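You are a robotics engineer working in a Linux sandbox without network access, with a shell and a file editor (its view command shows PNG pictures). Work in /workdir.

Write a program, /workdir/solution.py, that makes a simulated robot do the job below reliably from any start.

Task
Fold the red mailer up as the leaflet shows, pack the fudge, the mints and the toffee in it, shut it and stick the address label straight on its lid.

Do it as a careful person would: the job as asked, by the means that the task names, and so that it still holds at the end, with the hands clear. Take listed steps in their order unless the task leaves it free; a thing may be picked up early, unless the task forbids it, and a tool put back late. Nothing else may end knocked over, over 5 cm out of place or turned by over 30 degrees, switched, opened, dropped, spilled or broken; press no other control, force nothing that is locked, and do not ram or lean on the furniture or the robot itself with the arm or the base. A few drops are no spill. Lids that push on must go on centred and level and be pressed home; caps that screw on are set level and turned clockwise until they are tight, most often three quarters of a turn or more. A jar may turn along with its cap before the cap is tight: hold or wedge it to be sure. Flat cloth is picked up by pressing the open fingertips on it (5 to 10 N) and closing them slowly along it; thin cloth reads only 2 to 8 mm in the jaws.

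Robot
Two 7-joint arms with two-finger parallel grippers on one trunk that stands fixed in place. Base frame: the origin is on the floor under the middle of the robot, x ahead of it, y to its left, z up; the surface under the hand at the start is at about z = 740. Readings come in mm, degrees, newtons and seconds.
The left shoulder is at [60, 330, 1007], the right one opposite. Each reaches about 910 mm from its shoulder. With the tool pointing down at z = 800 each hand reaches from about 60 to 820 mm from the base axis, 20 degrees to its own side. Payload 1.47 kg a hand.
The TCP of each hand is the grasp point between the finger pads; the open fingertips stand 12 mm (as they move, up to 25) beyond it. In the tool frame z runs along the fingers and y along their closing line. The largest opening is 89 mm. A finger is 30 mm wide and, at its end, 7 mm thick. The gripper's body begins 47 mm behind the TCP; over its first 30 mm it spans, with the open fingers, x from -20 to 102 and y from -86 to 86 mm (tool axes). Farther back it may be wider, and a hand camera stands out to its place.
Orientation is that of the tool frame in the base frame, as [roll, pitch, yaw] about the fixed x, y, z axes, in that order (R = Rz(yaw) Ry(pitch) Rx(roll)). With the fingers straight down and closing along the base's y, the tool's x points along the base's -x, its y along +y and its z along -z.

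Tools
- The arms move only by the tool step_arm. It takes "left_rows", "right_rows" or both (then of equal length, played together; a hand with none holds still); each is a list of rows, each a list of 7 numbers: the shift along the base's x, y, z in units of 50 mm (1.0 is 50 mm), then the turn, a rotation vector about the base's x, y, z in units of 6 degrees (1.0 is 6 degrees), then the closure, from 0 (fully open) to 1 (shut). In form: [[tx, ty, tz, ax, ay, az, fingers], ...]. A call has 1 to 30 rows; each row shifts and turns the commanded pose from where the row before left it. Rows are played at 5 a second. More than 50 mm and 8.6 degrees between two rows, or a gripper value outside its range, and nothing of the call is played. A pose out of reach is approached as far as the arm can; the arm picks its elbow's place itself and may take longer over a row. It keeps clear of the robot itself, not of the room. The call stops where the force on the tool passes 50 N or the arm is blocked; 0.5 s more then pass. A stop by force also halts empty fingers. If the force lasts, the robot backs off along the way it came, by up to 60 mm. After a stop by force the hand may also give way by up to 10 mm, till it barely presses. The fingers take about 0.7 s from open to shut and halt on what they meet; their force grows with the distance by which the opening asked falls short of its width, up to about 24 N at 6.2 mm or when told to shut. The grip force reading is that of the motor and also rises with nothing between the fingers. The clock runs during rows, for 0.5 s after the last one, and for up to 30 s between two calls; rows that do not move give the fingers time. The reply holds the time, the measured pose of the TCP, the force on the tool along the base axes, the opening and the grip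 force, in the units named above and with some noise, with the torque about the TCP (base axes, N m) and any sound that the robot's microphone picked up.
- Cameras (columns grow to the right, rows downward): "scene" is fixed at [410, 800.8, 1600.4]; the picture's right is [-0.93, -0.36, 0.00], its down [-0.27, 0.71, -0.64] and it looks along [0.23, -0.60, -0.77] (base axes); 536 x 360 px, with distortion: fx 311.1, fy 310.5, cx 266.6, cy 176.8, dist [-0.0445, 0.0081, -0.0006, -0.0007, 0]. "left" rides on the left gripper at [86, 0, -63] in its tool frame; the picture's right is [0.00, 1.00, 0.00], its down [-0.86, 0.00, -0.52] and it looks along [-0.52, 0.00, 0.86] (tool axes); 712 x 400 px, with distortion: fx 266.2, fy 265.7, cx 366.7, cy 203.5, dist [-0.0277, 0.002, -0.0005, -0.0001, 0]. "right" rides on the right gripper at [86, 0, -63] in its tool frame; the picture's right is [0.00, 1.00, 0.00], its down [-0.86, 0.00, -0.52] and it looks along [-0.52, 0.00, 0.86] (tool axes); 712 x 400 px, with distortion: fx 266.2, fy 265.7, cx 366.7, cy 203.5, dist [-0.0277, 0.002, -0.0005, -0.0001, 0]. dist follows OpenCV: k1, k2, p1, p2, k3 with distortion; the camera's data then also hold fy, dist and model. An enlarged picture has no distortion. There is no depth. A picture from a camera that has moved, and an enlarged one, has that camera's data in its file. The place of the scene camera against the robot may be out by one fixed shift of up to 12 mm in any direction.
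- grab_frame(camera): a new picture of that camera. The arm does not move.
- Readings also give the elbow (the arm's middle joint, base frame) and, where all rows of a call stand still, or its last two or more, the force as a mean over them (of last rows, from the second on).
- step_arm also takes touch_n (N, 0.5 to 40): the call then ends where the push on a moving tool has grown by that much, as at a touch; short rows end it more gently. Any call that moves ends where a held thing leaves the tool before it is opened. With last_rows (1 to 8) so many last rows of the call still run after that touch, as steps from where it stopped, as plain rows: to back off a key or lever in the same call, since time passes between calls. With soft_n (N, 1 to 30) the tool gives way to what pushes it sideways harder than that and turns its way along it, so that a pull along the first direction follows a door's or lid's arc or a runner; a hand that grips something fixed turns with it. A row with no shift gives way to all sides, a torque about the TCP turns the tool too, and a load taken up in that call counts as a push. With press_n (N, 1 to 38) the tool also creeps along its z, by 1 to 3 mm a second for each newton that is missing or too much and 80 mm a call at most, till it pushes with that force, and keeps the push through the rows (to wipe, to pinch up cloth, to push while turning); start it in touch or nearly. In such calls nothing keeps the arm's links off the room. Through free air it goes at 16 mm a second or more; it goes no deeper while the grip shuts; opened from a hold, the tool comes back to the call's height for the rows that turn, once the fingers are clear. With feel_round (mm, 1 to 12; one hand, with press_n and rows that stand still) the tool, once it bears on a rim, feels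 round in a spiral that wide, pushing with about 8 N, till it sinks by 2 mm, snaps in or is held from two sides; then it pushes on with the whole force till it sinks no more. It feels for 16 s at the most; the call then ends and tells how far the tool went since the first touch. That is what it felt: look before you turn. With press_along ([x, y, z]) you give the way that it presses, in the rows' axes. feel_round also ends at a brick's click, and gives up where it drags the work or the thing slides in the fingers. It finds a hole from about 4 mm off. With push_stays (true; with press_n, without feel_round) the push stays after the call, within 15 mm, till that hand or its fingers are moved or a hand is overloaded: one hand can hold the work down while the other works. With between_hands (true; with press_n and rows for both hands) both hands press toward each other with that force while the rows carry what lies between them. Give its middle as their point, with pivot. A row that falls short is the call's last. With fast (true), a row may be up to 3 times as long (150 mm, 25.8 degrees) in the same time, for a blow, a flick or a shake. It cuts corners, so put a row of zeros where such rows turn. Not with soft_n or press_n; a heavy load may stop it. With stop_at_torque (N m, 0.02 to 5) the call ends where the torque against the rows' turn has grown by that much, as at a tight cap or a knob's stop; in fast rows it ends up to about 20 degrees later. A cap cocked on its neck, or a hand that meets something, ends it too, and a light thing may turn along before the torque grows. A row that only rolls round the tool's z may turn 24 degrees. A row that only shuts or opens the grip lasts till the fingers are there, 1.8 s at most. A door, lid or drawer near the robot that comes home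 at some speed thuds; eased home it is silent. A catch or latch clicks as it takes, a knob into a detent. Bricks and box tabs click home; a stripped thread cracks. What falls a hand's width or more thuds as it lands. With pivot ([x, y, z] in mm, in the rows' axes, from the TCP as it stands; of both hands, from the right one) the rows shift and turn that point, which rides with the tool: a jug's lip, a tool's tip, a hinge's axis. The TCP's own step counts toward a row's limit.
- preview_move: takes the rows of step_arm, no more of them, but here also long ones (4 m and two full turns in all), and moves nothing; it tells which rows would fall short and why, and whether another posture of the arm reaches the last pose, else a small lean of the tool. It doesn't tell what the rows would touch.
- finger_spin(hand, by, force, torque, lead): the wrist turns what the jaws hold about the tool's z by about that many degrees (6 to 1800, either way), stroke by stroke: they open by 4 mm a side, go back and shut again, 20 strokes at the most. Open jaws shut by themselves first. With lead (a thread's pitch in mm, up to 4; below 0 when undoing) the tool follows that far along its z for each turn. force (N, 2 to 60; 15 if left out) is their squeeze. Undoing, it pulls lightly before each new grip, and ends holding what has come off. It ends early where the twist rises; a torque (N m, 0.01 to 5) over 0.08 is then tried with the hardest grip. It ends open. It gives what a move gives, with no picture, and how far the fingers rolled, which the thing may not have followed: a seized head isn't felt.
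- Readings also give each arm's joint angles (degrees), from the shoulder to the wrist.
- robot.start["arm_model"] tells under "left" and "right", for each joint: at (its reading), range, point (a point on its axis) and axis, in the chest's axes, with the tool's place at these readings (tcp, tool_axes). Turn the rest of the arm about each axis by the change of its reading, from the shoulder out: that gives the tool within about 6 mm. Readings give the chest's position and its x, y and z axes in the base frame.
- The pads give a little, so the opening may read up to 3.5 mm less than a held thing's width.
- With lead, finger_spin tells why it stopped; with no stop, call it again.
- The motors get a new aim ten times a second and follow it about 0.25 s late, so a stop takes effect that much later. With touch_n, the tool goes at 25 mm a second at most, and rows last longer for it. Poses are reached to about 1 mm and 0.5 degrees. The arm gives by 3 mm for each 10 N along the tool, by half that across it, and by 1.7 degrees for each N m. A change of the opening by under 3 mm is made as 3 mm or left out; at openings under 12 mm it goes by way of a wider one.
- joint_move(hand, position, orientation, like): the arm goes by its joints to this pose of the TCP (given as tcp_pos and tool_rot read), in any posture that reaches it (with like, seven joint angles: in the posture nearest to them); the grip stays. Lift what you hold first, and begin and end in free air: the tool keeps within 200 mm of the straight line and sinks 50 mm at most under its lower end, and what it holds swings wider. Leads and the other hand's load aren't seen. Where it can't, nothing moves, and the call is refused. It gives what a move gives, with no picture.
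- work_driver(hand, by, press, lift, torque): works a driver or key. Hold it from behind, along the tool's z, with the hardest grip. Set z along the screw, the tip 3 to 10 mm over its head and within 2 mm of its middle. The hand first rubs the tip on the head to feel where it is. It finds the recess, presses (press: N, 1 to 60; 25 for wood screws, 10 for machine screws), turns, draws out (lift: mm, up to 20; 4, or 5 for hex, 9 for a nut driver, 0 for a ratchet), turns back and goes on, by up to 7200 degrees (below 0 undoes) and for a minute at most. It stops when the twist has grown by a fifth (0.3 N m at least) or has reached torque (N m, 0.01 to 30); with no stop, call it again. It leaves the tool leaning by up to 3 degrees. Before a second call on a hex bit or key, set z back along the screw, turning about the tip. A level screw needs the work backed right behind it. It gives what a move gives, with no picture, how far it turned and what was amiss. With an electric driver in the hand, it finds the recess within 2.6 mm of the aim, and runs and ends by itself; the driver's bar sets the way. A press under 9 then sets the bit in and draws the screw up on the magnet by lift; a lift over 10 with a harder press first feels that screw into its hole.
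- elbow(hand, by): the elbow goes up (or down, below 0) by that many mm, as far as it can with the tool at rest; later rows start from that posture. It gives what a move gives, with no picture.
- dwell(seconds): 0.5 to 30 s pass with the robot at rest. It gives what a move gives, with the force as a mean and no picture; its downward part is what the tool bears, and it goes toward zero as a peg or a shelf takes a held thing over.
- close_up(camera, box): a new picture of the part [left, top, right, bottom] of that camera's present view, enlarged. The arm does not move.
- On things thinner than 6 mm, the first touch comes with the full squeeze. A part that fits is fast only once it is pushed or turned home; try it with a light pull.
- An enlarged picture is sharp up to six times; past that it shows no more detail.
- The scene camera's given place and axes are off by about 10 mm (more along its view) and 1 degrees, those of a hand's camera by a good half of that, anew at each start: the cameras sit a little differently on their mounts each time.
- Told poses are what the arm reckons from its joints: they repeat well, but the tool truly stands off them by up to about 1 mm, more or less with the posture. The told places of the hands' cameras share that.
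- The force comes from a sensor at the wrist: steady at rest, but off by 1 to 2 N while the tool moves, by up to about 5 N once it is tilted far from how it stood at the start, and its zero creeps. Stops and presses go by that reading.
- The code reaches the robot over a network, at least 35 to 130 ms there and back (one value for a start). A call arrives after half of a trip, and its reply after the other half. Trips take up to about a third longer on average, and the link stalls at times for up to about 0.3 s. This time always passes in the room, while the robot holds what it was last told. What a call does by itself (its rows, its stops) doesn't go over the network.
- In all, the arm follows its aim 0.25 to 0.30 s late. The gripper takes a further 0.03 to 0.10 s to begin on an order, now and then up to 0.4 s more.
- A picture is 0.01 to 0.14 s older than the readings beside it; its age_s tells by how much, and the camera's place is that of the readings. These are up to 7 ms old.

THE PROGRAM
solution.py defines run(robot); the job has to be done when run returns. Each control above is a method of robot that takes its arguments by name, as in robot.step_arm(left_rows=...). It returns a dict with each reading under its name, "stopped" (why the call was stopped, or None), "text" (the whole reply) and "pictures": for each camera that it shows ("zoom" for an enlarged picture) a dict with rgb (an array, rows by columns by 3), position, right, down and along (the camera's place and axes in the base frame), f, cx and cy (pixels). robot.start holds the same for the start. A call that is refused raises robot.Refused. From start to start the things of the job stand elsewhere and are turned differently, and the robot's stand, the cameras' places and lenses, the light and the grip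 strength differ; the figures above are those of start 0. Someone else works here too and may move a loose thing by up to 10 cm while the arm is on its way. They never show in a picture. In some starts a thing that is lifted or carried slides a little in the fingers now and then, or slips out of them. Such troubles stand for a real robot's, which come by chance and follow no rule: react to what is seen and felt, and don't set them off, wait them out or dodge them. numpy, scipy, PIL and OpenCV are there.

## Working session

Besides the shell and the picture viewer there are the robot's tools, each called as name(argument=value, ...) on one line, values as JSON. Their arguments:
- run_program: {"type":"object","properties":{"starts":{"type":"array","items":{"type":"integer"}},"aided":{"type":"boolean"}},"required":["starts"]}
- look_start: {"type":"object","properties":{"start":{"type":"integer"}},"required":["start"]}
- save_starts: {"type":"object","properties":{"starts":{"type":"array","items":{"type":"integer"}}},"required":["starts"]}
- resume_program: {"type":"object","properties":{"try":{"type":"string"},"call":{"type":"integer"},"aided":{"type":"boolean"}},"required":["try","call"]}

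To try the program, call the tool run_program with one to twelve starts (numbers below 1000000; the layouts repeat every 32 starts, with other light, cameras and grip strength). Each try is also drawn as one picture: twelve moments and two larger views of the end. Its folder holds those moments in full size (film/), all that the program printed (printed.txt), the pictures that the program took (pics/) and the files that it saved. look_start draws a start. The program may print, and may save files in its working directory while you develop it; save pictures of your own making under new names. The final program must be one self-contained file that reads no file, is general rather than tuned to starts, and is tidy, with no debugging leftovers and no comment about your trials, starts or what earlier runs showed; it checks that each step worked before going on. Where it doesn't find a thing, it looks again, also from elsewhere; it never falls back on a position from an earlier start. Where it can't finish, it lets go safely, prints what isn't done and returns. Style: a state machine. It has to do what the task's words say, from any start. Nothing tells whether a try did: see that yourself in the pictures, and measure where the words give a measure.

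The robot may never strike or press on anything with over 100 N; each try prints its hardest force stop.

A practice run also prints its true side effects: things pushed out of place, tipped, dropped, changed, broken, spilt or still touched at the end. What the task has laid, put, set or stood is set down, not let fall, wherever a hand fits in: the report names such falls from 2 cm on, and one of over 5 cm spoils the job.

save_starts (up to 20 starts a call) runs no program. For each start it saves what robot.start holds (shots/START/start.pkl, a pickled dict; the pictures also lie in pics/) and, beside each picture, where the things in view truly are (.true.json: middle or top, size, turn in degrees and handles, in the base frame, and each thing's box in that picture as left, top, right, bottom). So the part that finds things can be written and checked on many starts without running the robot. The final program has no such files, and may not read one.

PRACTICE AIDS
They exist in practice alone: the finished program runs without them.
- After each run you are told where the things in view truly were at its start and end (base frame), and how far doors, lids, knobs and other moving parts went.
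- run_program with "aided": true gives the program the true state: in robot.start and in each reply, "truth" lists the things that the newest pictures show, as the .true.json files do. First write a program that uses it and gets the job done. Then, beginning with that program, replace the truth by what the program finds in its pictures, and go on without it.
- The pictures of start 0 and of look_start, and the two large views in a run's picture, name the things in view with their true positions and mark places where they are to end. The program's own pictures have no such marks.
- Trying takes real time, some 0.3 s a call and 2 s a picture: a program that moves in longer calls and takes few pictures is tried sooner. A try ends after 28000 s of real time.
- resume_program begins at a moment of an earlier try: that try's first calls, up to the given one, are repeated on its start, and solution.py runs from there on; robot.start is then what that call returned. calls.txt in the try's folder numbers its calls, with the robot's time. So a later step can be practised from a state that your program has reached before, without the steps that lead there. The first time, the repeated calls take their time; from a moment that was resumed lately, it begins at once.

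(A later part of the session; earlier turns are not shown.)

run_program(starts=[277,278,279,281,282,284,285,287,306,288,291,295])

```text
start 277: the program ran to its end; ended at 849 s after 383 calls; force stops 0; side effects: none; picture: runs/096_start277/film.png
truly, at the start (base frame, mm): red mailer middle [527.0, 19.0, 741.0], turned -88.0 degrees; fudge middle [460.0, 326.0, 749.0], turned 175.0 degrees; red mailer inside top [531.0, 19.0, 743.0], turned -88.0 degrees; mints middle [617.0, 325.0, 749.0], turned 162.0 degrees; toffee middle [424.0, -323.0, 749.0], turned -165.0 degrees; address label middle [570.0, -351.0, 810.0], turned -73.0 degrees; red mailer right inner wall middle [532.0, -178.0, 741.0], turned to 0.0 degrees (shut 90.0, open 0.0); red mailer right back ear middle [617.0, -105.0, 741.0], turned to 0.0 degrees (shut 90.0, open 0.0); red mailer right wall top middle [531.0, -146.0, 741.0], turned to 0.0 degrees (shut 90.0, open 0.0); label stand middle [578.0, -348.0, 775.0], turned -73.0 degrees; red mailer right outer wall middle [530.0, -114.0, 741.0], turned to -0.0 degrees (shut 90.0, open 0.0); red mailer right lid wing middle [705.0, -90.0, 741.0], turned to 0.0 degrees (shut 90.0, open 0.0); red mailer right front ear middle [444.0, -109.0, 741.0], turned to -0.0 degrees (shut 90.0, open 0.0); red mailer left front ear middle [437.0, 143.0, 741.0], turned to -0.0 degrees (shut 90.0, open 0.0); red mailer left wall top middle [522.0, 184.0, 741.0], turned to 0.0 degrees (shut 90.0, open 0.0); red mailer left inner wall middle [522.0, 216.0, 741.0], turned to 0.0 degrees (shut 90.0, open 0.0)
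truly, at the end (base frame, mm): address label middle [406.0, -23.0, 800.0], turned -93.0 degrees; red mailer right wall top middle [401.0, -100.0, 799.0], turned to 91.1 degrees (shut 90.0, open 0.0); red mailer left wall top middle [409.0, 101.0, 800.0], turned to 90.3 degrees (shut 90.0, open 0.0); red mailer right outer wall middle [400.0, -103.0, 771.0], turned to 89.5 degrees (shut 90.0, open 0.0); red mailer left outer wall middle [409.0, 104.0, 771.0], turned to 89.5 degrees (shut 90.0, open 0.0); red mailer right lid wing middle [401.0, -92.0, 776.0], turned to 89.8 degrees (shut 90.0, open 0.0); red mailer left lid wing middle [409.0, 92.0, 776.0], turned to 89.9 degrees (shut 90.0, open 0.0); red mailer right inner wall middle [401.0, -96.0, 771.0], turned to 88.2 degrees (shut 90.0, open 0.0); red mailer left inner wall middle [409.0, 97.0, 771.0], turned to 89.0 degrees (shut 90.0, open 0.0); label stand middle [578.0, -348.0, 775.0], turned -73.0 degrees; red mailer lid middle [405.0, 0.0, 797.0], turned to 91.5 degrees (shut 90.0, open 0.0); red mailer front wall middle [345.0, 3.0, 770.0], turned to 89.4 degrees (shut 90.0, open 0.0); red mailer back wall middle [463.0, -2.0, 771.0], turned to 90.8 degrees (shut 90.0, open 0.0)
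truly, parts that move: red mailer right inner wall turns from 90 (shut) to 0 (open) degrees: 0 at the start, 0 to 110.2 on the way, 88.2 at the end; red mailer right back ear turns from 90 (shut) to 0 (open) degrees: 0 at the start, -50.9 to 167.6 on the way, 89.5 at the end; red mailer right wall top turns from 90 (shut) to 0 (open) degrees: 0 at the start, 0 to 95.6 on the way, 91.1 at the end; red mailer right outer wall turns from 90 (shut) to 0 (open) degrees: -0 at the start, -0 to 90.5 on the way, 89.5 at the end; red mailer right lid wing turns from 90 (shut) to 0 (open) degrees: 0 at the start, 0 to 172 on the way, 89.8 at the end; red mailer right front ear turns from 90 (shut) to 0 (open) degrees: -0 at the start, -75.4 to 172 on the way, 89.5 at the end; red mailer left front ear turns from 90 (shut) to 0 (open) degrees: -0 at the start, -75.4 to 172 on the way, 89.5 at the end; red mailer left wall top turns from 90 (shut) to 0 (open) degrees: 0 at the start, -0.6 to 90.5 on the way, 90.3 at the end
The mailer is packed, shut and labelled.

start 278: the program ran to its end; ended at 870 s after 379 calls; force stops 0; side effects: none; picture: runs/096_start278/film.png
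truly, at the start (base frame, mm): red mailer middle [420.0, -77.0, 741.0], turned -100.0 degrees; fudge middle [493.0, 241.0, 749.0], turned -95.0 degrees; red mailer inside top [424.0, -78.0, 743.0], turned -100.0 degrees; mints middle [580.0, 128.0, 749.0], turned 26.0 degrees; toffee middle [427.0, -437.0, 749.0], turned 97.0 degrees; address label middle [512.0, -435.0, 810.0], turned -88.0 degrees; label stand middle [521.0, -435.0, 775.0], turned -88.0 degrees; red mailer left inner wall middle [455.0, 116.0, 741.0], turned to 0.0 degrees (shut 90.0, open 0.0); red mailer left wall top middle [449.0, 85.0, 741.0], turned to 0.0 degrees (shut 90.0, open 0.0); red mailer right inner wall middle [386.0, -271.0, 741.0], turned to 0.0 degrees (shut 90.0, open 0.0); red mailer left outer wall middle [443.0, 53.0, 741.0], turned to -0.0 degrees (shut 90.0, open 0.0); red mailer right back ear middle [484.0, -217.0, 741.0], turned to 0.0 degrees (shut 90.0, open 0.0); red mailer left front ear middle [357.0, 62.0, 741.0], turned to -0.0 degrees (shut 90.0, open 0.0); red mailer right wall top middle [392.0, -240.0, 741.0], turned to 0.0 degrees (shut 90.0, open 0.0); red mailer right lid wing middle [574.0, -220.0, 741.0], turned to 0.0 degrees (shut 90.0, open 0.0); red mailer left back ear middle [528.0, 32.0, 741.0], turned to 0.0 degrees (shut 90.0, open 0.0)
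truly, at the end (base frame, mm): address label middle [403.0, -22.0, 799.0], turned -86.0 degrees; red mailer right wall top middle [417.0, -103.0, 799.0], turned to 90.8 degrees (shut 90.0, open 0.0); red mailer left wall top middle [403.0, 97.0, 799.0], turned to 91.6 degrees (shut 90.0, open 0.0); red mailer right outer wall middle [417.0, -106.0, 771.0], turned to 89.5 degrees (shut 90.0, open 0.0); red mailer right lid wing middle [417.0, -94.0, 776.0], turned to 90.2 degrees (shut 90.0, open 0.0); red mailer left outer wall middle [402.0, 101.0, 771.0], turned to 89.5 degrees (shut 90.0, open 0.0); red mailer right inner wall middle [417.0, -99.0, 771.0], turned to 88.5 degrees (shut 90.0, open 0.0); red mailer left lid wing middle [404.0, 89.0, 776.0], turned to 90.6 degrees (shut 90.0, open 0.0); red mailer left inner wall middle [403.0, 94.0, 771.0], turned to 87.7 degrees (shut 90.0, open 0.0); label stand middle [521.0, -435.0, 775.0], turned -87.0 degrees; red mailer lid middle [411.0, -3.0, 797.0], turned to 91.5 degrees (shut 90.0, open 0.0); red mailer front wall middle [351.0, -7.0, 770.0], turned to 89.4 degrees (shut 90.0, open 0.0); red mailer back wall middle [468.0, 2.0, 771.0], turned to 90.8 degrees (shut 90.0, open 0.0)
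truly, parts that move: red mailer left inner wall turns from 90 (shut) to 0 (open) degrees: 0 at the start, 0 to 99 on the way, 87.7 at the end; red mailer left wall top turns from 90 (shut) to 0 (open) degrees: 0 at the start, 0 to 92.3 on the way, 91.6 at the end; red mailer right inner wall turns from 90 (shut) to 0 (open) degrees: 0 at the start, 0 to 99.7 on the way, 88.5 at the end; red mailer left outer wall turns from 90 (shut) to 0 (open) degrees: -0 at the start, -0 to 90.5 on the way, 89.5 at the end; red mailer right back ear turns from 90 (shut) to 0 (open) degrees: 0 at the start, -54.8 to 172 on the way, 89.5 at the end; red mailer left front ear turns from 90 (shut) to 0 (open) degrees: -0 at the start, -77.1 to 172 on the way, 89.5 at the end; red mailer right wall top turns from 90 (shut) to 0 (open) degrees: 0 at the start, -0.5 to 95 on the way, 90.8 at the end; red mailer right lid wing turns from 90 (shut) to 0 (open) degrees: 0 at the start, 0 to 172 on the way, 90.2 at the end
The mailer is packed, shut and labelled.

start 279: the program ran to its end; ended at 907 s after 391 calls; force stops 0; side effects: none; picture: runs/096_start279/film.png
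truly, at the start (base frame, mm): red mailer middle [492.0, -5.0, 741.0], turned -111.0 degrees; fudge middle [643.0, 236.0, 749.0], turned 138.0 degrees; red mailer inside top [495.0, -7.0, 743.0], turned -111.0 degrees; mints middle [507.0, 342.0, 749.0], turned 106.0 degrees; toffee middle [469.0, -346.0, 749.0], turned -105.0 degrees; address label middle [638.0, -324.0, 810.0], turned -109.0 degrees; label stand middle [647.0, -327.0, 775.0], turned -109.0 degrees; red mailer right lid wing middle [615.0, -174.0, 741.0], turned to 0.0 degrees (shut 90.0, open 0.0); red mailer right back ear middle [528.0, -154.0, 741.0], turned to 0.0 degrees (shut 90.0, open 0.0); red mailer left front ear middle [455.0, 143.0, 741.0], turned to -0.0 degrees (shut 90.0, open 0.0); red mailer left outer wall middle [539.0, 118.0, 741.0], turned to -0.0 degrees (shut 90.0, open 0.0); red mailer left wall top middle [550.0, 149.0, 741.0], turned to 0.0 degrees (shut 90.0, open 0.0); red mailer right inner wall middle [421.0, -189.0, 741.0], turned to 0.0 degrees (shut 90.0, open 0.0); red mailer right wall top middle [433.0, -160.0, 741.0], turned to 0.0 degrees (shut 90.0, open 0.0); red mailer front wall middle [409.0, 26.0, 741.0], turned to 0.0 degrees (shut 90.0, open 0.0); red mailer right outer wall middle [444.0, -129.0, 741.0], turned to -0.0 degrees (shut 90.0, open 0.0)
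truly, at the end (base frame, mm): address label middle [411.0, -17.0, 799.0], turned -96.0 degrees; red mailer left wall top middle [417.0, 103.0, 800.0], turned to 90.2 degrees (shut 90.0, open 0.0); red mailer right wall top middle [399.0, -97.0, 800.0], turned to 88.6 degrees (shut 90.0, open 0.0); red mailer left outer wall middle [417.0, 106.0, 771.0], turned to 89.5 degrees (shut 90.0, open 0.0); red mailer right outer wall middle [398.0, -100.0, 771.0], turned to 89.5 degrees (shut 90.0, open 0.0); red mailer left lid wing middle [417.0, 93.0, 776.0], turned to 94.4 degrees (shut 90.0, open 0.0); red mailer left inner wall middle [417.0, 99.0, 771.0], turned to 89.1 degrees (shut 90.0, open 0.0); red mailer right lid wing middle [400.0, -88.0, 776.0], turned to 90.2 degrees (shut 90.0, open 0.0); red mailer right inner wall middle [399.0, -93.0, 771.0], turned to 90.7 degrees (shut 90.0, open 0.0); red mailer lid middle [409.0, 3.0, 797.0], turned to 91.5 degrees (shut 90.0, open 0.0); label stand middle [647.0, -327.0, 775.0], turned -109.0 degrees; red mailer front wall middle [349.0, 9.0, 770.0], turned to 89.4 degrees (shut 90.0, open 0.0); red mailer tuck flap middle [352.0, 8.0, 769.0], turned to 88.0 degrees (shut 90.0, open 0.0); red mailer back wall middle [466.0, -2.0, 771.0], turned to 90.8 degrees (shut 90.0, open 0.0)
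truly, parts that move: red mailer right lid wing turns from 90 (shut) to 0 (open) degrees: 0 at the start, 0 to 172 on the way, 90.2 at the end; red mailer right back ear turns from 90 (shut) to 0 (open) degrees: 0 at the start, -50.3 to 167.5 on the way, 89.5 at the end; red mailer left front ear turns from 90 (shut) to 0 (open) degrees: -0 at the start, -76 to 172 on the way, 89.5 at the end; red mailer left outer wall turns from 90 (shut) to 0 (open) degrees: -0 at the start, -0 to 90.4 on the way, 89.5 at the end; red mailer left wall top turns from 90 (shut) to 0 (open) degrees: 0 at the start, 0 to 92.3 on the way, 90.2 at the end; red mailer right inner wall turns from 90 (shut) to 0 (open) degrees: 0 at the start, 0 to 110.1 on the way, 90.7 at the end; red mailer right wall top turns from 90 (shut) to 0 (open) degrees: 0 at the start, -0.5 to 97.3 on the way, 88.6 at the end; red mailer front wall turns from 90 (shut) to 0 (open) degrees: 0 at the start, -4.3 to 160.6 on the way, 89.4 at the end
pack: the fingers don't get round the fudge
The mailer is packed, shut and labelled.

start 281: the program ran to its end; ended at 872 s after 384 calls; force stops 0; side effects: none; picture: runs/096_start281/film.png
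truly, at the start (base frame, mm): red mailer middle [547.0, 3.0, 741.0], turned -116.0 degrees; fudge middle [442.0, 393.0, 749.0], turned 92.0 degrees; red mailer inside top [551.0, 1.0, 743.0], turned -116.0 degrees; mints middle [529.0, 274.0, 749.0], turned 135.0 degrees; toffee middle [547.0, -337.0, 749.0], turned 38.0 degrees; address label middle [725.0, -295.0, 810.0], turned -124.0 degrees; red mailer right inner wall middle [462.0, -174.0, 741.0], turned to 0.0 degrees (shut 90.0, open 0.0); red mailer right wall top middle [475.0, -146.0, 741.0], turned to 0.0 degrees (shut 90.0, open 0.0); red mailer right outer wall middle [490.0, -116.0, 741.0], turned to -0.0 degrees (shut 90.0, open 0.0); red mailer right front ear middle [414.0, -73.0, 741.0], turned to -0.0 degrees (shut 90.0, open 0.0); red mailer right back ear middle [570.0, -148.0, 741.0], turned to 0.0 degrees (shut 90.0, open 0.0); red mailer front wall middle [468.0, 41.0, 741.0], turned to 0.0 degrees (shut 90.0, open 0.0); red mailer left front ear middle [524.0, 154.0, 741.0], turned to -0.0 degrees (shut 90.0, open 0.0); red mailer right lid wing middle [656.0, -176.0, 741.0], turned to 0.0 degrees (shut 90.0, open 0.0); red mailer back wall middle [627.0, -36.0, 741.0], turned to -0.0 degrees (shut 90.0, open 0.0); red mailer left outer wall middle [605.0, 122.0, 741.0], turned to -0.0 degrees (shut 90.0, open 0.0)
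truly, at the end (base frame, mm): address label middle [456.0, -25.0, 799.0], turned -88.0 degrees; red mailer left wall top middle [451.0, 100.0, 800.0], turned to 90.3 degrees (shut 90.0, open 0.0); red mailer right wall top middle [457.0, -100.0, 799.0], turned to 91.1 degrees (shut 90.0, open 0.0); red mailer left outer wall middle [451.0, 103.0, 771.0], turned to 89.5 degrees (shut 90.0, open 0.0); red mailer right outer wall middle [458.0, -104.0, 771.0], turned to 89.5 degrees (shut 90.0, open 0.0); red mailer left lid wing middle [452.0, 92.0, 776.0], turned to 90.3 degrees (shut 90.0, open 0.0); red mailer right lid wing middle [458.0, -92.0, 776.0], turned to 89.9 degrees (shut 90.0, open 0.0); red mailer left inner wall middle [452.0, 96.0, 771.0], turned to 89.0 degrees (shut 90.0, open 0.0); red mailer right inner wall middle [457.0, -96.0, 771.0], turned to 88.2 degrees (shut 90.0, open 0.0); red mailer lid middle [455.0, 0.0, 797.0], turned to 91.5 degrees (shut 90.0, open 0.0); red mailer front wall middle [395.0, -2.0, 770.0], turned to 89.4 degrees (shut 90.0, open 0.0); red mailer tuck flap middle [398.0, -2.0, 769.0], turned to 88.0 degrees (shut 90.0, open 0.0); red mailer back wall middle [513.0, 2.0, 771.0], turned to 90.8 degrees (shut 90.0, open 0.0)
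truly, parts that move: red mailer right inner wall turns from 90 (shut) to 0 (open) degrees: 0 at the start, 0 to 99 on the way, 88.2 at the end; red mailer right wall top turns from 90 (shut) to 0 (open) degrees: 0 at the start, 0 to 95.9 on the way, 91.1 at the end; red mailer right outer wall turns from 90 (shut) to 0 (open) degrees: -0 at the start, -0 to 90.5 on the way, 89.5 at the end; red mailer right front ear turns from 90 (shut) to 0 (open) degrees: -0 at the start, -72.8 to 172 on the way, 89.5 at the end; red mailer right back ear turns from 90 (shut) to 0 (open) degrees: 0 at the start, -48.6 to 172 on the way, 89.5 at the end; red mailer front wall turns from 90 (shut) to 0 (open) degrees: 0 at the start, -4.6 to 159.7 on the way, 89.4 at the end; red mailer left front ear turns from 90 (shut) to 0 (open) degrees: -0 at the start, -72.8 to 172 on the way, 89.5 at the end; red mailer right lid wing turns from 90 (shut) to 0 (open) degrees: 0 at the start, 0 to 172 on the way, 89.9 at the end
pack: the fingers haven't got the fudge
The mailer is packed, shut and labelled.

start 282: the program ran to its end; ended at 849 s after 378 calls; force stops 0; side effects: none; picture: runs/096_start282/film.png
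truly, at the start (base frame, mm): red mailer middle [436.0, -88.0, 741.0], turned -83.0 degrees; fudge middle [441.0, 351.0, 749.0], turned -116.0 degrees; red mailer inside top [440.0, -88.0, 743.0], turned -83.0 degrees; mints middle [634.0, 150.0, 749.0], turned 111.0 degrees; toffee middle [737.0, -238.0, 749.0], turned 58.0 degrees; address label middle [578.0, -375.0, 810.0], turned -68.0 degrees; label stand middle [586.0, -372.0, 775.0], turned -68.0 degrees; red mailer left inner wall middle [413.0, 107.0, 741.0], turned to 0.0 degrees (shut 90.0, open 0.0); red mailer left wall top middle [417.0, 75.0, 741.0], turned to 0.0 degrees (shut 90.0, open 0.0); red mailer left back ear middle [508.0, 47.0, 741.0], turned to 0.0 degrees (shut 90.0, open 0.0); red mailer right back ear middle [536.0, -204.0, 741.0], turned to 0.0 degrees (shut 90.0, open 0.0); red mailer right inner wall middle [458.0, -284.0, 741.0], turned to 0.0 degrees (shut 90.0, open 0.0); red mailer left outer wall middle [421.0, 43.0, 741.0], turned to -0.0 degrees (shut 90.0, open 0.0); red mailer right lid wing middle [623.0, -181.0, 741.0], turned to 0.0 degrees (shut 90.0, open 0.0); red mailer right wall top middle [455.0, -252.0, 741.0], turned to 0.0 degrees (shut 90.0, open 0.0); red mailer right outer wall middle [451.0, -220.0, 741.0], turned to -0.0 degrees (shut 90.0, open 0.0)
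truly, at the end (base frame, mm): address label middle [402.0, -24.0, 799.0], turned -92.0 degrees; red mailer right wall top middle [397.0, -104.0, 799.0], turned to 90.6 degrees (shut 90.0, open 0.0); red mailer left wall top middle [401.0, 96.0, 800.0], turned to 87.8 degrees (shut 90.0, open 0.0); red mailer right outer wall middle [397.0, -108.0, 771.0], turned to 89.5 degrees (shut 90.0, open 0.0); red mailer right lid wing middle [397.0, -96.0, 776.0], turned to 89.7 degrees (shut 90.0, open 0.0); red mailer right inner wall middle [397.0, -100.0, 771.0], turned to 88.7 degrees (shut 90.0, open 0.0); red mailer left outer wall middle [401.0, 99.0, 771.0], turned to 89.5 degrees (shut 90.0, open 0.0); red mailer left lid wing middle [402.0, 88.0, 776.0], turned to 90.0 degrees (shut 90.0, open 0.0); red mailer left inner wall middle [401.0, 92.0, 771.0], turned to 91.5 degrees (shut 90.0, open 0.0); label stand middle [586.0, -372.0, 775.0], turned -68.0 degrees; red mailer lid middle [400.0, -4.0, 797.0], turned to 91.5 degrees (shut 90.0, open 0.0); red mailer back wall middle [458.0, -6.0, 771.0], turned to 90.8 degrees (shut 90.0, open 0.0); red mailer front wall middle [340.0, -3.0, 770.0], turned to 89.4 degrees (shut 90.0, open 0.0)
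truly, parts that move: red mailer left inner wall turns from 90 (shut) to 0 (open) degrees: 0 at the start, 0 to 110.5 on the way, 91.5 at the end; red mailer left wall top turns from 90 (shut) to 0 (open) degrees: 0 at the start, -0.6 to 89.3 on the way, 87.8 at the end; red mailer left back ear turns from 90 (shut) to 0 (open) degrees: 0 at the start, -40.9 to 166.1 on the way, 89.5 at the end; red mailer right back ear turns from 90 (shut) to 0 (open) degrees: 0 at the start, -40.9 to 165.8 on the way, 89.5 at the end; red mailer right inner wall turns from 90 (shut) to 0 (open) degrees: 0 at the start, 0 to 109.9 on the way, 88.7 at the end; red mailer left outer wall turns from 90 (shut) to 0 (open) degrees: -0 at the start, -0.1 to 90.5 on the way, 89.5 at the end; red mailer right lid wing turns from 90 (shut) to 0 (open) degrees: 0 at the start, 0 to 172 on the way, 89.7 at the end; red mailer right wall top turns from 90 (shut) to 0 (open) degrees: 0 at the start, 0 to 97.5 on the way, 90.6 at the end
The mailer is packed, shut and labelled.

start 284: the program ran to its end; ended at 805 s after 362 calls; force stops 0; side effects: none; picture: runs/096_start284/film.png
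truly, at the start (base frame, mm): red mailer middle [552.0, 88.0, 741.0], turned -99.0 degrees; fudge middle [599.0, 371.0, 749.0], turned 62.0 degrees; red mailer inside top [556.0, 88.0, 743.0], turned -99.0 degrees; mints middle [439.0, 373.0, 749.0], turned 116.0 degrees; toffee middle [562.0, -316.0, 749.0], turned 132.0 degrees; address label middle [699.0, -251.0, 810.0], turned -123.0 degrees; red mailer right inner wall middle [520.0, -106.0, 741.0], turned to 0.0 degrees (shut 90.0, open 0.0); red mailer right wall top middle [525.0, -74.0, 741.0], turned to 0.0 degrees (shut 90.0, open 0.0); red mailer right outer wall middle [531.0, -42.0, 741.0], turned to -0.0 degrees (shut 90.0, open 0.0); red mailer right front ear middle [446.0, -22.0, 741.0], turned to -0.0 degrees (shut 90.0, open 0.0); red mailer right back ear middle [617.0, -50.0, 741.0], turned to 0.0 degrees (shut 90.0, open 0.0); red mailer front wall middle [466.0, 103.0, 741.0], turned to 0.0 degrees (shut 90.0, open 0.0); red mailer left front ear middle [488.0, 227.0, 741.0], turned to -0.0 degrees (shut 90.0, open 0.0); red mailer right lid wing middle [707.0, -52.0, 741.0], turned to 0.0 degrees (shut 90.0, open 0.0); label stand middle [707.0, -256.0, 775.0], turned -123.0 degrees; red mailer back wall middle [639.0, 74.0, 741.0], turned to -0.0 degrees (shut 90.0, open 0.0)
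truly, at the end (base frame, mm): address label middle [459.0, -19.0, 799.0], turned -92.0 degrees; red mailer left wall top middle [461.0, 101.0, 800.0], turned to 86.1 degrees (shut 90.0, open 0.0); red mailer right wall top middle [454.0, -99.0, 800.0], turned to 88.6 degrees (shut 90.0, open 0.0); red mailer left outer wall middle [461.0, 104.0, 771.0], turned to 89.5 degrees (shut 90.0, open 0.0); red mailer right outer wall middle [454.0, -103.0, 771.0], turned to 89.5 degrees (shut 90.0, open 0.0); red mailer left lid wing middle [461.0, 93.0, 776.0], turned to 89.6 degrees (shut 90.0, open 0.0); red mailer right lid wing middle [455.0, -91.0, 776.0], turned to 89.7 degrees (shut 90.0, open 0.0); red mailer left inner wall middle [461.0, 97.0, 771.0], turned to 93.2 degrees (shut 90.0, open 0.0); red mailer right inner wall middle [454.0, -96.0, 771.0], turned to 90.7 degrees (shut 90.0, open 0.0); red mailer lid middle [458.0, 1.0, 797.0], turned to 91.5 degrees (shut 90.0, open 0.0); red mailer front wall middle [398.0, 3.0, 770.0], turned to 89.4 degrees (shut 90.0, open 0.0); red mailer back wall middle [516.0, -1.0, 771.0], turned to 90.8 degrees (shut 90.0, open 0.0); label stand middle [707.0, -256.0, 775.0], turned -123.0 degrees
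truly, parts that move: red mailer right inner wall turns from 90 (shut) to 0 (open) degrees: 0 at the start, 0 to 110 on the way, 90.7 at the end; red mailer right wall top turns from 90 (shut) to 0 (open) degrees: 0 at the start, -0.6 to 95.2 on the way, 88.6 at the end; red mailer right outer wall turns from 90 (shut) to 0 (open) degrees: -0 at the start, -0.1 to 90.5 on the way, 89.5 at the end; red mailer right front ear turns from 90 (shut) to 0 (open) degrees: -0 at the start, -76.3 to 172 on the way, 89.5 at the end; red mailer right back ear turns from 90 (shut) to 0 (open) degrees: 0 at the start, -46.3 to 168.7 on the way, 89.5 at the end; red mailer front wall turns from 90 (shut) to 0 (open) degrees: 0 at the start, -4.4 to 160.7 on the way, 89.4 at the end; red mailer left front ear turns from 90 (shut) to 0 (open) degrees: -0 at the start, -76.3 to 172 on the way, 89.5 at the end; red mailer right lid wing turns from 90 (shut) to 0 (open) degrees: 0 at the start, 0 to 172 on the way, 89.7 at the end
The mailer is packed, shut and labelled.

start 285: the program ran to its end; ended at 877 s after 388 calls; force stops 0; side effects: none; picture: runs/096_start285/film.png
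truly, at the start (base frame, mm): red mailer middle [552.0, 17.0, 741.0], turned -114.0 degrees; fudge middle [554.0, 448.0, 749.0], turned 11.0 degrees; red mailer inside top [556.0, 15.0, 743.0], turned -114.0 degrees; mints middle [546.0, 286.0, 749.0], turned 6.0 degrees; toffee middle [577.0, -352.0, 749.0], turned -12.0 degrees; address label middle [803.0, -319.0, 810.0], turned -129.0 degrees; red mailer right inner wall middle [473.0, -163.0, 741.0], turned to 0.0 degrees (shut 90.0, open 0.0); red mailer right wall top middle [485.0, -134.0, 741.0], turned to 0.0 degrees (shut 90.0, open 0.0); red mailer right outer wall middle [499.0, -104.0, 741.0], turned to -0.0 degrees (shut 90.0, open 0.0); red mailer right back ear middle [580.0, -133.0, 741.0], turned to 0.0 degrees (shut 90.0, open 0.0); red mailer right front ear middle [422.0, -63.0, 741.0], turned to -0.0 degrees (shut 90.0, open 0.0); red mailer left front ear middle [524.0, 167.0, 741.0], turned to -0.0 degrees (shut 90.0, open 0.0); red mailer front wall middle [472.0, 52.0, 741.0], turned to 0.0 degrees (shut 90.0, open 0.0); red mailer right lid wing middle [667.0, -158.0, 741.0], turned to 0.0 degrees (shut 90.0, open 0.0); red mailer left outer wall middle [605.0, 138.0, 741.0], turned to -0.0 degrees (shut 90.0, open 0.0); red mailer back wall middle [633.0, -19.0, 741.0], turned to -0.0 degrees (shut 90.0, open 0.0)
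truly, at the end (base frame, mm): address label middle [505.0, -23.0, 799.0], turned -90.0 degrees; red mailer right wall top middle [512.0, -101.0, 800.0], turned to 89.3 degrees (shut 90.0, open 0.0); red mailer left wall top middle [512.0, 99.0, 800.0], turned to 82.7 degrees (shut 90.0, open 0.0); red mailer right outer wall middle [512.0, -105.0, 771.0], turned to 89.5 degrees (shut 90.0, open 0.0); red mailer left outer wall middle [512.0, 102.0, 771.0], turned to 89.6 degrees (shut 90.0, open 0.0); red mailer right lid wing middle [512.0, -93.0, 776.0], turned to 89.9 degrees (shut 90.0, open 0.0); red mailer left lid wing middle [513.0, 91.0, 776.0], turned to 90.2 degrees (shut 90.0, open 0.0); red mailer right inner wall middle [512.0, -98.0, 771.0], turned to 90.0 degrees (shut 90.0, open 0.0); red mailer left inner wall middle [512.0, 95.0, 772.0], turned to 96.5 degrees (shut 90.0, open 0.0); red mailer lid middle [513.0, -1.0, 797.0], turned to 91.5 degrees (shut 90.0, open 0.0); red mailer front wall middle [453.0, -1.0, 770.0], turned to 89.4 degrees (shut 90.0, open 0.0); red mailer tuck flap middle [456.0, -1.0, 769.0], turned to 88.0 degrees (shut 90.0, open 0.0); red mailer back wall middle [571.0, -1.0, 771.0], turned to 90.8 degrees (shut 90.0, open 0.0)
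truly, parts that move: red mailer right inner wall turns from 90 (shut) to 0 (open) degrees: 0 at the start, 0 to 109.9 on the way, 90 at the end; red mailer right wall top turns from 90 (shut) to 0 (open) degrees: 0 at the start, 0 to 97 on the way, 89.3 at the end; red mailer right outer wall turns from 90 (shut) to 0 (open) degrees: -0 at the start, -0 to 90.4 on the way, 89.5 at the end; red mailer right back ear turns from 90 (shut) to 0 (open) degrees: 0 at the start, -48.7 to 170.2 on the way, 89.5 at the end; red mailer right front ear turns from 90 (shut) to 0 (open) degrees: -0 at the start, -75.4 to 172 on the way, 89.5 at the end; red mailer left front ear turns from 90 (shut) to 0 (open) degrees: -0 at the start, -75.4 to 172 on the way, 89.5 at the end; red mailer front wall turns from 90 (shut) to 0 (open) degrees: 0 at the start, -4.6 to 160.4 on the way, 89.4 at the end; red mailer right lid wing turns from 90 (shut) to 0 (open) degrees: 0 at the start, 0 to 172 on the way, 89.9 at the end
The mailer is packed, shut and labelled.

start 287: the program ran to its end; ended at 892 s after 395 calls; force stops 0; side effects: none; picture: runs/096_start287/film.png
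truly, at the start (base frame, mm): red mailer middle [462.0, 13.0, 741.0], turned -79.0 degrees; fudge middle [426.0, 293.0, 749.0], turned -80.0 degrees; red mailer inside top [466.0, 13.0, 743.0], turned -79.0 degrees; mints middle [535.0, 274.0, 749.0], turned 73.0 degrees; toffee middle [407.0, -407.0, 749.0], turned 100.0 degrees; address label middle [657.0, -375.0, 810.0], turned -113.0 degrees; label stand middle [665.0, -379.0, 775.0], turned -113.0 degrees; red mailer right inner wall middle [498.0, -181.0, 741.0], turned to 0.0 degrees (shut 90.0, open 0.0); red mailer right back ear middle [570.0, -95.0, 741.0], turned to 0.0 degrees (shut 90.0, open 0.0); red mailer right wall top middle [492.0, -149.0, 741.0], turned to 0.0 degrees (shut 90.0, open 0.0); red mailer right lid wing middle [656.0, -67.0, 741.0], turned to 0.0 degrees (shut 90.0, open 0.0); red mailer left outer wall middle [438.0, 143.0, 741.0], turned to -0.0 degrees (shut 90.0, open 0.0); red mailer right outer wall middle [486.0, -118.0, 741.0], turned to -0.0 degrees (shut 90.0, open 0.0); red mailer left wall top middle [432.0, 175.0, 741.0], turned to 0.0 degrees (shut 90.0, open 0.0); red mailer left back ear middle [524.0, 152.0, 741.0], turned to 0.0 degrees (shut 90.0, open 0.0); red mailer left inner wall middle [426.0, 206.0, 741.0], turned to 0.0 degrees (shut 90.0, open 0.0)
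truly, at the end (base frame, mm): address label middle [413.0, -22.0, 800.0], turned -88.0 degrees; red mailer left wall top middle [407.0, 100.0, 800.0], turned to 87.4 degrees (shut 90.0, open 0.0); red mailer right wall top middle [414.0, -101.0, 799.0], turned to 90.5 degrees (shut 90.0, open 0.0); red mailer left outer wall middle [407.0, 103.0, 771.0], turned to 89.5 degrees (shut 90.0, open 0.0); red mailer left lid wing middle [408.0, 92.0, 776.0], turned to 89.7 degrees (shut 90.0, open 0.0); red mailer right outer wall middle [414.0, -104.0, 771.0], turned to 89.5 degrees (shut 90.0, open 0.0); red mailer left inner wall middle [407.0, 96.0, 771.0], turned to 91.9 degrees (shut 90.0, open 0.0); red mailer right lid wing middle [414.0, -92.0, 776.0], turned to 90.2 degrees (shut 90.0, open 0.0); red mailer right inner wall middle [414.0, -97.0, 771.0], turned to 88.8 degrees (shut 90.0, open 0.0); red mailer lid middle [411.0, 0.0, 797.0], turned to 91.5 degrees (shut 90.0, open 0.0); red mailer front wall middle [351.0, -3.0, 770.0], turned to 89.4 degrees (shut 90.0, open 0.0); red mailer back wall middle [469.0, 2.0, 771.0], turned to 90.8 degrees (shut 90.0, open 0.0); label stand middle [665.0, -379.0, 775.0], turned -113.0 degrees
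truly, parts that move: red mailer right inner wall turns from 90 (shut) to 0 (open) degrees: 0 at the start, 0 to 100.3 on the way, 88.8 at the end; red mailer right back ear turns from 90 (shut) to 0 (open) degrees: 0 at the start, -37.6 to 171 on the way, 89.5 at the end; red mailer right wall top turns from 90 (shut) to 0 (open) degrees: 0 at the start, 0 to 94.1 on the way, 90.5 at the end; red mailer right lid wing turns from 90 (shut) to 0 (open) degrees: 0 at the start, 0 to 172 on the way, 90.2 at the end; red mailer left outer wall turns from 90 (shut) to 0 (open) degrees: -0 at the start, -0 to 90.4 on the way, 89.5 at the end; red mailer right outer wall turns from 90 (shut) to 0 (open) degrees: -0 at the start, -0 to 90.5 on the way, 89.5 at the end; red mailer left wall top turns from 90 (shut) to 0 (open) degrees: 0 at the start, -0.5 to 88.1 on the way, 87.4 at the end; red mailer left back ear turns from 90 (shut) to 0 (open) degrees: 0 at the start, -37.6 to 165.4 on the way, 89.5 at the end
pack: the fingers don't get round the mints
The mailer is packed, shut and labelled.

start 306: the program ran to its end; ended at 1665 s after 716 calls; force stops 0; side effects: care label is still touched; picture: runs/096_start306/film.png
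truly, at the start (base frame, mm): red mailer middle [520.0, 41.0, 741.0], turned -116.0 degrees; fudge middle [670.0, 250.0, 749.0], turned -27.0 degrees; red mailer inside top [523.0, 40.0, 743.0], turned -116.0 degrees; mints middle [476.0, 449.0, 749.0], turned 121.0 degrees; toffee middle [629.0, -434.0, 749.0], turned -47.0 degrees; address label middle [695.0, -229.0, 810.0], turned -74.0 degrees; red mailer right inner wall middle [435.0, -136.0, 741.0], turned to 0.0 degrees (shut 90.0, open 0.0); red mailer right wall top middle [449.0, -107.0, 741.0], turned to 0.0 degrees (shut 90.0, open 0.0); red mailer right back ear middle [543.0, -110.0, 741.0], turned to 0.0 degrees (shut 90.0, open 0.0); red mailer right outer wall middle [463.0, -78.0, 741.0], turned to -0.0 degrees (shut 90.0, open 0.0); red mailer left front ear middle [496.0, 192.0, 741.0], turned to -0.0 degrees (shut 90.0, open 0.0); red mailer right lid wing middle [629.0, -137.0, 741.0], turned to 0.0 degrees (shut 90.0, open 0.0); red mailer right front ear middle [387.0, -35.0, 741.0], turned to -0.0 degrees (shut 90.0, open 0.0); red mailer front wall middle [441.0, 79.0, 741.0], turned to 0.0 degrees (shut 90.0, open 0.0); label stand middle [704.0, -227.0, 775.0], turned -74.0 degrees; red mailer left outer wall middle [577.0, 161.0, 741.0], turned to -0.0 degrees (shut 90.0, open 0.0)
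truly, at the end (base frame, mm): address label middle [451.0, -294.0, 1024.0], turned 86.0 degrees; red mailer right wall top middle [454.0, -142.0, 800.0], turned to 89.0 degrees (shut 90.0, open 0.0); red mailer right outer wall middle [454.0, -145.0, 771.0], turned to 89.5 degrees (shut 90.0, open 0.0); red mailer right lid wing middle [454.0, -133.0, 776.0], turned to 90.1 degrees (shut 90.0, open 0.0); red mailer right inner wall middle [454.0, -138.0, 771.0], turned to 90.3 degrees (shut 90.0, open 0.0); red mailer left wall top middle [460.0, 59.0, 800.0], turned to 90.3 degrees (shut 90.0, open 0.0); red mailer lid middle [457.0, -42.0, 797.0], turned to 91.1 degrees (shut 90.0, open 0.0); red mailer left outer wall middle [460.0, 62.0, 771.0], turned to 89.5 degrees (shut 90.0, open 0.0); red mailer left lid wing middle [460.0, 50.0, 776.0], turned to 90.0 degrees (shut 90.0, open 0.0); red mailer left inner wall middle [460.0, 55.0, 771.0], turned to 89.0 degrees (shut 90.0, open 0.0); red mailer front wall middle [398.0, -40.0, 770.0], turned to 89.2 degrees (shut 90.0, open 0.0); red mailer tuck flap middle [401.0, -40.0, 769.0], turned to 88.4 degrees (shut 90.0, open 0.0); red mailer back wall middle [515.0, -43.0, 771.0], turned to 91.2 degrees (shut 90.0, open 0.0); label stand middle [704.0, -227.0, 775.0], turned -74.0 degrees
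truly, parts that move: red mailer right inner wall turns from 90 (shut) to 0 (open) degrees: 0 at the start, 0 to 110.3 on the way, 90.3 at the end; red mailer right wall top turns from 90 (shut) to 0 (open) degrees: 0 at the start, 0 to 95 on the way, 89 at the end; red mailer right back ear turns from 90 (shut) to 0 (open) degrees: 0 at the start, -57 to 170.4 on the way, 89.5 at the end; red mailer right outer wall turns from 90 (shut) to 0 (open) degrees: -0 at the start, -0 to 90.4 on the way, 89.5 at the end; red mailer left front ear turns from 90 (shut) to 0 (open) degrees: -0 at the start, -74.8 to 172 on the way, 89.5 at the end; red mailer right lid wing turns from 90 (shut) to 0 (open) degrees: 0 at the start, 0 to 172 on the way, 90.1 at the end; red mailer right front ear turns from 90 (shut) to 0 (open) degrees: -0 at the start, -74.8 to 172 on the way, 89.5 at the end; red mailer front wall turns from 90 (shut) to 0 (open) degrees: 0 at the start, -5.6 to 160.3 on the way, 89.2 at the end
survey: a sweet or the label isn't to be seen
stick_label: the label has stayed on its stand
stick_label: a thing isn't to be found
stick_label: a thing isn't to be found
stick_label: a thing isn't to be found
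stick_label: a thing isn't to be found
stick_label: a thing isn't to be found
stick_label: a thing isn't to be found
stick_label: a thing isn't to be found
stick_label: a thing isn't to be found
stick_label: a thing isn't to be found
stick_label: a thing isn't to be found
stick_label: a thing isn't to be found
Not done: stick on the label

start 288: the program ran to its end; ended at 815 s after 351 calls; force stops 0; side effects: none; picture: runs/096_start288/film.png
truly, at the start (base frame, mm): red mailer middle [525.0, 89.0, 741.0], turned -85.0 degrees; fudge middle [573.0, 452.0, 749.0], turned 178.0 degrees; red mailer inside top [529.0, 90.0, 743.0], turned -85.0 degrees; mints middle [502.0, 538.0, 749.0], turned -22.0 degrees; toffee middle [504.0, -200.0, 749.0], turned -159.0 degrees; address label middle [749.0, -229.0, 810.0], turned -56.0 degrees; red mailer right front ear middle [450.0, -44.0, 741.0], turned to -0.0 degrees (shut 90.0, open 0.0); red mailer right wall top middle [540.0, -75.0, 741.0], turned to 0.0 degrees (shut 90.0, open 0.0); red mailer right inner wall middle [543.0, -107.0, 741.0], turned to 0.0 degrees (shut 90.0, open 0.0); red mailer right outer wall middle [537.0, -43.0, 741.0], turned to -0.0 degrees (shut 90.0, open 0.0); red mailer front wall middle [437.0, 81.0, 741.0], turned to 0.0 degrees (shut 90.0, open 0.0); red mailer right back ear middle [623.0, -28.0, 741.0], turned to 0.0 degrees (shut 90.0, open 0.0); red mailer left front ear middle [426.0, 206.0, 741.0], turned to -0.0 degrees (shut 90.0, open 0.0); red mailer left inner wall middle [506.0, 285.0, 741.0], turned to 0.0 degrees (shut 90.0, open 0.0); red mailer left wall top middle [509.0, 253.0, 741.0], turned to 0.0 degrees (shut 90.0, open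 0.0); red mailer left outer wall middle [512.0, 221.0, 741.0], turned to -0.0 degrees (shut 90.0, open 0.0)
truly, at the end (base frame, mm): address label middle [441.0, -23.0, 800.0], turned -93.0 degrees; red mailer right wall top middle [435.0, -98.0, 800.0], turned to 90.4 degrees (shut 90.0, open 0.0); red mailer left wall top middle [447.0, 102.0, 800.0], turned to 88.1 degrees (shut 90.0, open 0.0); red mailer right outer wall middle [435.0, -102.0, 771.0], turned to 89.5 degrees (shut 90.0, open 0.0); red mailer left outer wall middle [447.0, 105.0, 771.0], turned to 89.5 degrees (shut 90.0, open 0.0); red mailer right lid wing middle [436.0, -90.0, 776.0], turned to 90.1 degrees (shut 90.0, open 0.0); red mailer left lid wing middle [447.0, 94.0, 776.0], turned to 89.3 degrees (shut 90.0, open 0.0); red mailer right inner wall middle [436.0, -95.0, 771.0], turned to 88.9 degrees (shut 90.0, open 0.0); red mailer left inner wall middle [447.0, 98.0, 771.0], turned to 91.2 degrees (shut 90.0, open 0.0); red mailer lid middle [442.0, 2.0, 797.0], turned to 91.5 degrees (shut 90.0, open 0.0); red mailer front wall middle [382.0, 5.0, 770.0], turned to 89.3 degrees (shut 90.0, open 0.0); red mailer back wall middle [500.0, -2.0, 771.0], turned to 90.8 degrees (shut 90.0, open 0.0)
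truly, parts that move: red mailer right front ear turns from 90 (shut) to 0 (open) degrees: -0 at the start, -73.9 to 172 on the way, 89.5 at the end; red mailer right wall top turns from 90 (shut) to 0 (open) degrees: 0 at the start, -0.5 to 95.8 on the way, 90.4 at the end; red mailer right inner wall turns from 90 (shut) to 0 (open) degrees: 0 at the start, 0 to 99.7 on the way, 88.9 at the end; red mailer right outer wall turns from 90 (shut) to 0 (open) degrees: -0 at the start, -0 to 90.5 on the way, 89.5 at the end; red mailer front wall turns from 90 (shut) to 0 (open) degrees: 0 at the start, -5.2 to 160 on the way, 89.3 at the end; red mailer right back ear turns from 90 (shut) to 0 (open) degrees: 0 at the start, -52.6 to 171.4 on the way, 89.5 at the end; red mailer left front ear turns from 90 (shut) to 0 (open) degrees: -0 at the start, -73.9 to 172 on the way, 89.5 at the end; red mailer left inner wall turns from 90 (shut) to 0 (open) degrees: 0 at the start, 0 to 108.9 on the way, 91.2 at the end
The mailer is packed, shut and labelled.

start 291: the program ran to its end; ended at 869 s after 368 calls; force stops 0; side effects: none; picture: runs/096_start291/film.png
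truly, at the start (base frame, mm): red mailer middle [542.0, 93.0, 741.0], turned -84.0 degrees; fudge middle [764.0, 316.0, 749.0], turned 36.0 degrees; red mailer inside top [546.0, 93.0, 743.0], turned -84.0 degrees; mints middle [511.0, 415.0, 749.0], turned 114.0 degrees; toffee middle [857.0, -85.0, 749.0], turned -29.0 degrees; address label middle [682.0, -317.0, 810.0], turned -108.0 degrees; red mailer left inner wall middle [522.0, 289.0, 741.0], turned to 0.0 degrees (shut 90.0, open 0.0); red mailer left front ear middle [443.0, 210.0, 741.0], turned to -0.0 degrees (shut 90.0, open 0.0); red mailer left wall top middle [525.0, 257.0, 741.0], turned to 0.0 degrees (shut 90.0, open 0.0); red mailer left outer wall middle [528.0, 225.0, 741.0], turned to -0.0 degrees (shut 90.0, open 0.0); red mailer right inner wall middle [561.0, -103.0, 741.0], turned to 0.0 degrees (shut 90.0, open 0.0); red mailer right front ear middle [468.0, -41.0, 741.0], turned to -0.0 degrees (shut 90.0, open 0.0); red mailer right wall top middle [558.0, -71.0, 741.0], turned to 0.0 degrees (shut 90.0, open 0.0); red mailer right outer wall middle [555.0, -39.0, 741.0], turned to -0.0 degrees (shut 90.0, open 0.0); red mailer left back ear middle [615.0, 227.0, 741.0], turned to 0.0 degrees (shut 90.0, open 0.0); red mailer front wall middle [454.0, 84.0, 741.0], turned to 0.0 degrees (shut 90.0, open 0.0)
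truly, at the end (base frame, mm): address label middle [511.0, 9.0, 799.0], turned -88.0 degrees; red mailer left wall top middle [509.0, 128.0, 800.0], turned to 87.7 degrees (shut 90.0, open 0.0); red mailer left outer wall middle [508.0, 131.0, 771.0], turned to 89.5 degrees (shut 90.0, open 0.0); red mailer left lid wing middle [509.0, 120.0, 776.0], turned to 89.9 degrees (shut 90.0, open 0.0); red mailer left inner wall middle [509.0, 124.0, 771.0], turned to 91.6 degrees (shut 90.0, open 0.0); red mailer right wall top middle [514.0, -73.0, 800.0], turned to 88.5 degrees (shut 90.0, open 0.0); red mailer right outer wall middle [514.0, -76.0, 771.0], turned to 89.5 degrees (shut 90.0, open 0.0); red mailer right lid wing middle [515.0, -64.0, 776.0], turned to 90.1 degrees (shut 90.0, open 0.0); red mailer right inner wall middle [514.0, -69.0, 771.0], turned to 90.8 degrees (shut 90.0, open 0.0); red mailer lid middle [512.0, 28.0, 797.0], turned to 91.5 degrees (shut 90.0, open 0.0); red mailer front wall middle [452.0, 26.0, 770.0], turned to 89.4 degrees (shut 90.0, open 0.0); label stand middle [690.0, -320.0, 775.0], turned -108.0 degrees; red mailer back wall middle [570.0, 29.0, 771.0], turned to 90.8 degrees (shut 90.0, open 0.0)
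truly, parts that move: red mailer left inner wall turns from 90 (shut) to 0 (open) degrees: 0 at the start, 0 to 106.8 on the way, 91.6 at the end; red mailer left front ear turns from 90 (shut) to 0 (open) degrees: -0 at the start, -74.6 to 172 on the way, 89.5 at the end; red mailer left wall top turns from 90 (shut) to 0 (open) degrees: 0 at the start, -0.5 to 88.5 on the way, 87.7 at the end; red mailer left outer wall turns from 90 (shut) to 0 (open) degrees: -0 at the start, -0 to 90.4 on the way, 89.5 at the end; red mailer right inner wall turns from 90 (shut) to 0 (open) degrees: 0 at the start, 0 to 110.6 on the way, 90.8 at the end; red mailer right front ear turns from 90 (shut) to 0 (open) degrees: -0 at the start, -74.6 to 172 on the way, 89.5 at the end; red mailer right wall top turns from 90 (shut) to 0 (open) degrees: 0 at the start, 0 to 94 on the way, 88.5 at the end; red mailer right outer wall turns from 90 (shut) to 0 (open) degrees: -0 at the start, -0 to 90.4 on the way, 89.5 at the end
pack: the fudge slipped out
The mailer is packed, shut and labelled.

start 295: the program ran to its end; ended at 1036 s after 449 calls; force stops 0; side effects: none; picture: runs/096_start295/film.png
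truly, at the start (base frame, mm): red mailer middle [635.0, -140.0, 741.0], turned 26.0 degrees; fudge middle [434.0, 257.0, 749.0], turned 39.0 degrees; red mailer inside top [633.0, -137.0, 743.0], turned 26.0 degrees; mints middle [633.0, 243.0, 749.0], turned 46.0 degrees; toffee middle [441.0, -362.0, 749.0], turned -107.0 degrees; address label middle [586.0, -366.0, 810.0], turned -121.0 degrees; red mailer left inner wall middle [458.0, -226.0, 741.0], turned to 0.0 degrees (shut 90.0, open 0.0); red mailer left lid wing middle [456.0, -32.0, 741.0], turned to 0.0 degrees (shut 90.0, open 0.0); red mailer left wall top middle [486.0, -212.0, 741.0], turned to 0.0 degrees (shut 90.0, open 0.0); red mailer tuck flap middle [523.0, 91.0, 741.0], turned to -0.0 degrees (shut 90.0, open 0.0); red mailer left outer wall middle [515.0, -198.0, 741.0], turned to -0.0 degrees (shut 90.0, open 0.0); red mailer lid middle [559.0, 17.0, 741.0], turned to -0.0 degrees (shut 90.0, open 0.0); red mailer left back ear middle [483.0, -117.0, 741.0], turned to 0.0 degrees (shut 90.0, open 0.0); red mailer left front ear middle [559.0, -273.0, 741.0], turned to -0.0 degrees (shut 90.0, open 0.0); label stand middle [593.0, -371.0, 775.0], turned -121.0 degrees; red mailer back wall middle [596.0, -61.0, 741.0], turned to -0.0 degrees (shut 90.0, open 0.0)
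truly, at the end (base frame, mm): address label middle [408.0, -21.0, 800.0], turned -89.0 degrees; red mailer left wall top middle [408.0, 101.0, 800.0], turned to 87.7 degrees (shut 90.0, open 0.0); red mailer right wall top middle [412.0, -100.0, 800.0], turned to 89.3 degrees (shut 90.0, open 0.0); red mailer left outer wall middle [408.0, 104.0, 771.0], turned to 89.5 degrees (shut 90.0, open 0.0); red mailer right outer wall middle [412.0, -103.0, 771.0], turned to 89.5 degrees (shut 90.0, open 0.0); red mailer left lid wing middle [408.0, 92.0, 776.0], turned to 90.0 degrees (shut 90.0, open 0.0); red mailer right lid wing middle [412.0, -91.0, 776.0], turned to 90.3 degrees (shut 90.0, open 0.0); red mailer left inner wall middle [408.0, 97.0, 771.0], turned to 91.6 degrees (shut 90.0, open 0.0); red mailer right inner wall middle [412.0, -96.0, 771.0], turned to 90.0 degrees (shut 90.0, open 0.0); label stand middle [593.0, -371.0, 775.0], turned -121.0 degrees; red mailer lid middle [410.0, 0.0, 797.0], turned to 91.5 degrees (shut 90.0, open 0.0); red mailer front wall middle [350.0, -1.0, 770.0], turned to 89.4 degrees (shut 90.0, open 0.0); red mailer back wall middle [468.0, 2.0, 771.0], turned to 90.8 degrees (shut 90.0, open 0.0)
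truly, parts that move: red mailer left inner wall turns from 90 (shut) to 0 (open) degrees: 0 at the start, 0 to 106.1 on the way, 91.6 at the end; red mailer left lid wing turns from 90 (shut) to 0 (open) degrees: 0 at the start, 0 to 172 on the way, 90 at the end; red mailer left wall top turns from 90 (shut) to 0 (open) degrees: 0 at the start, -0.5 to 88.1 on the way, 87.7 at the end; red mailer tuck flap turns from 90 (shut) to 0 (open) degrees: -0 at the start, -0.6 to 99.5 on the way, 88 at the end; red mailer left outer wall turns from 90 (shut) to 0 (open) degrees: -0 at the start, -0 to 90.5 on the way, 89.5 at the end; red mailer lid turns from 90 (shut) to 0 (open) degrees: -0 at the start, -0.4 to 91.5 on the way, 91.5 at the end; red mailer left back ear turns from 90 (shut) to 0 (open) degrees: 0 at the start, -41 to 166.1 on the way, 89.5 at the end; red mailer left front ear turns from 90 (shut) to 0 (open) degrees: -0 at the start, -76.1 to 172 on the way, 89.5 at the end
pack: the fudge slipped out
pack: the fudge slipped out
The mailer is packed, shut and labelled.
```

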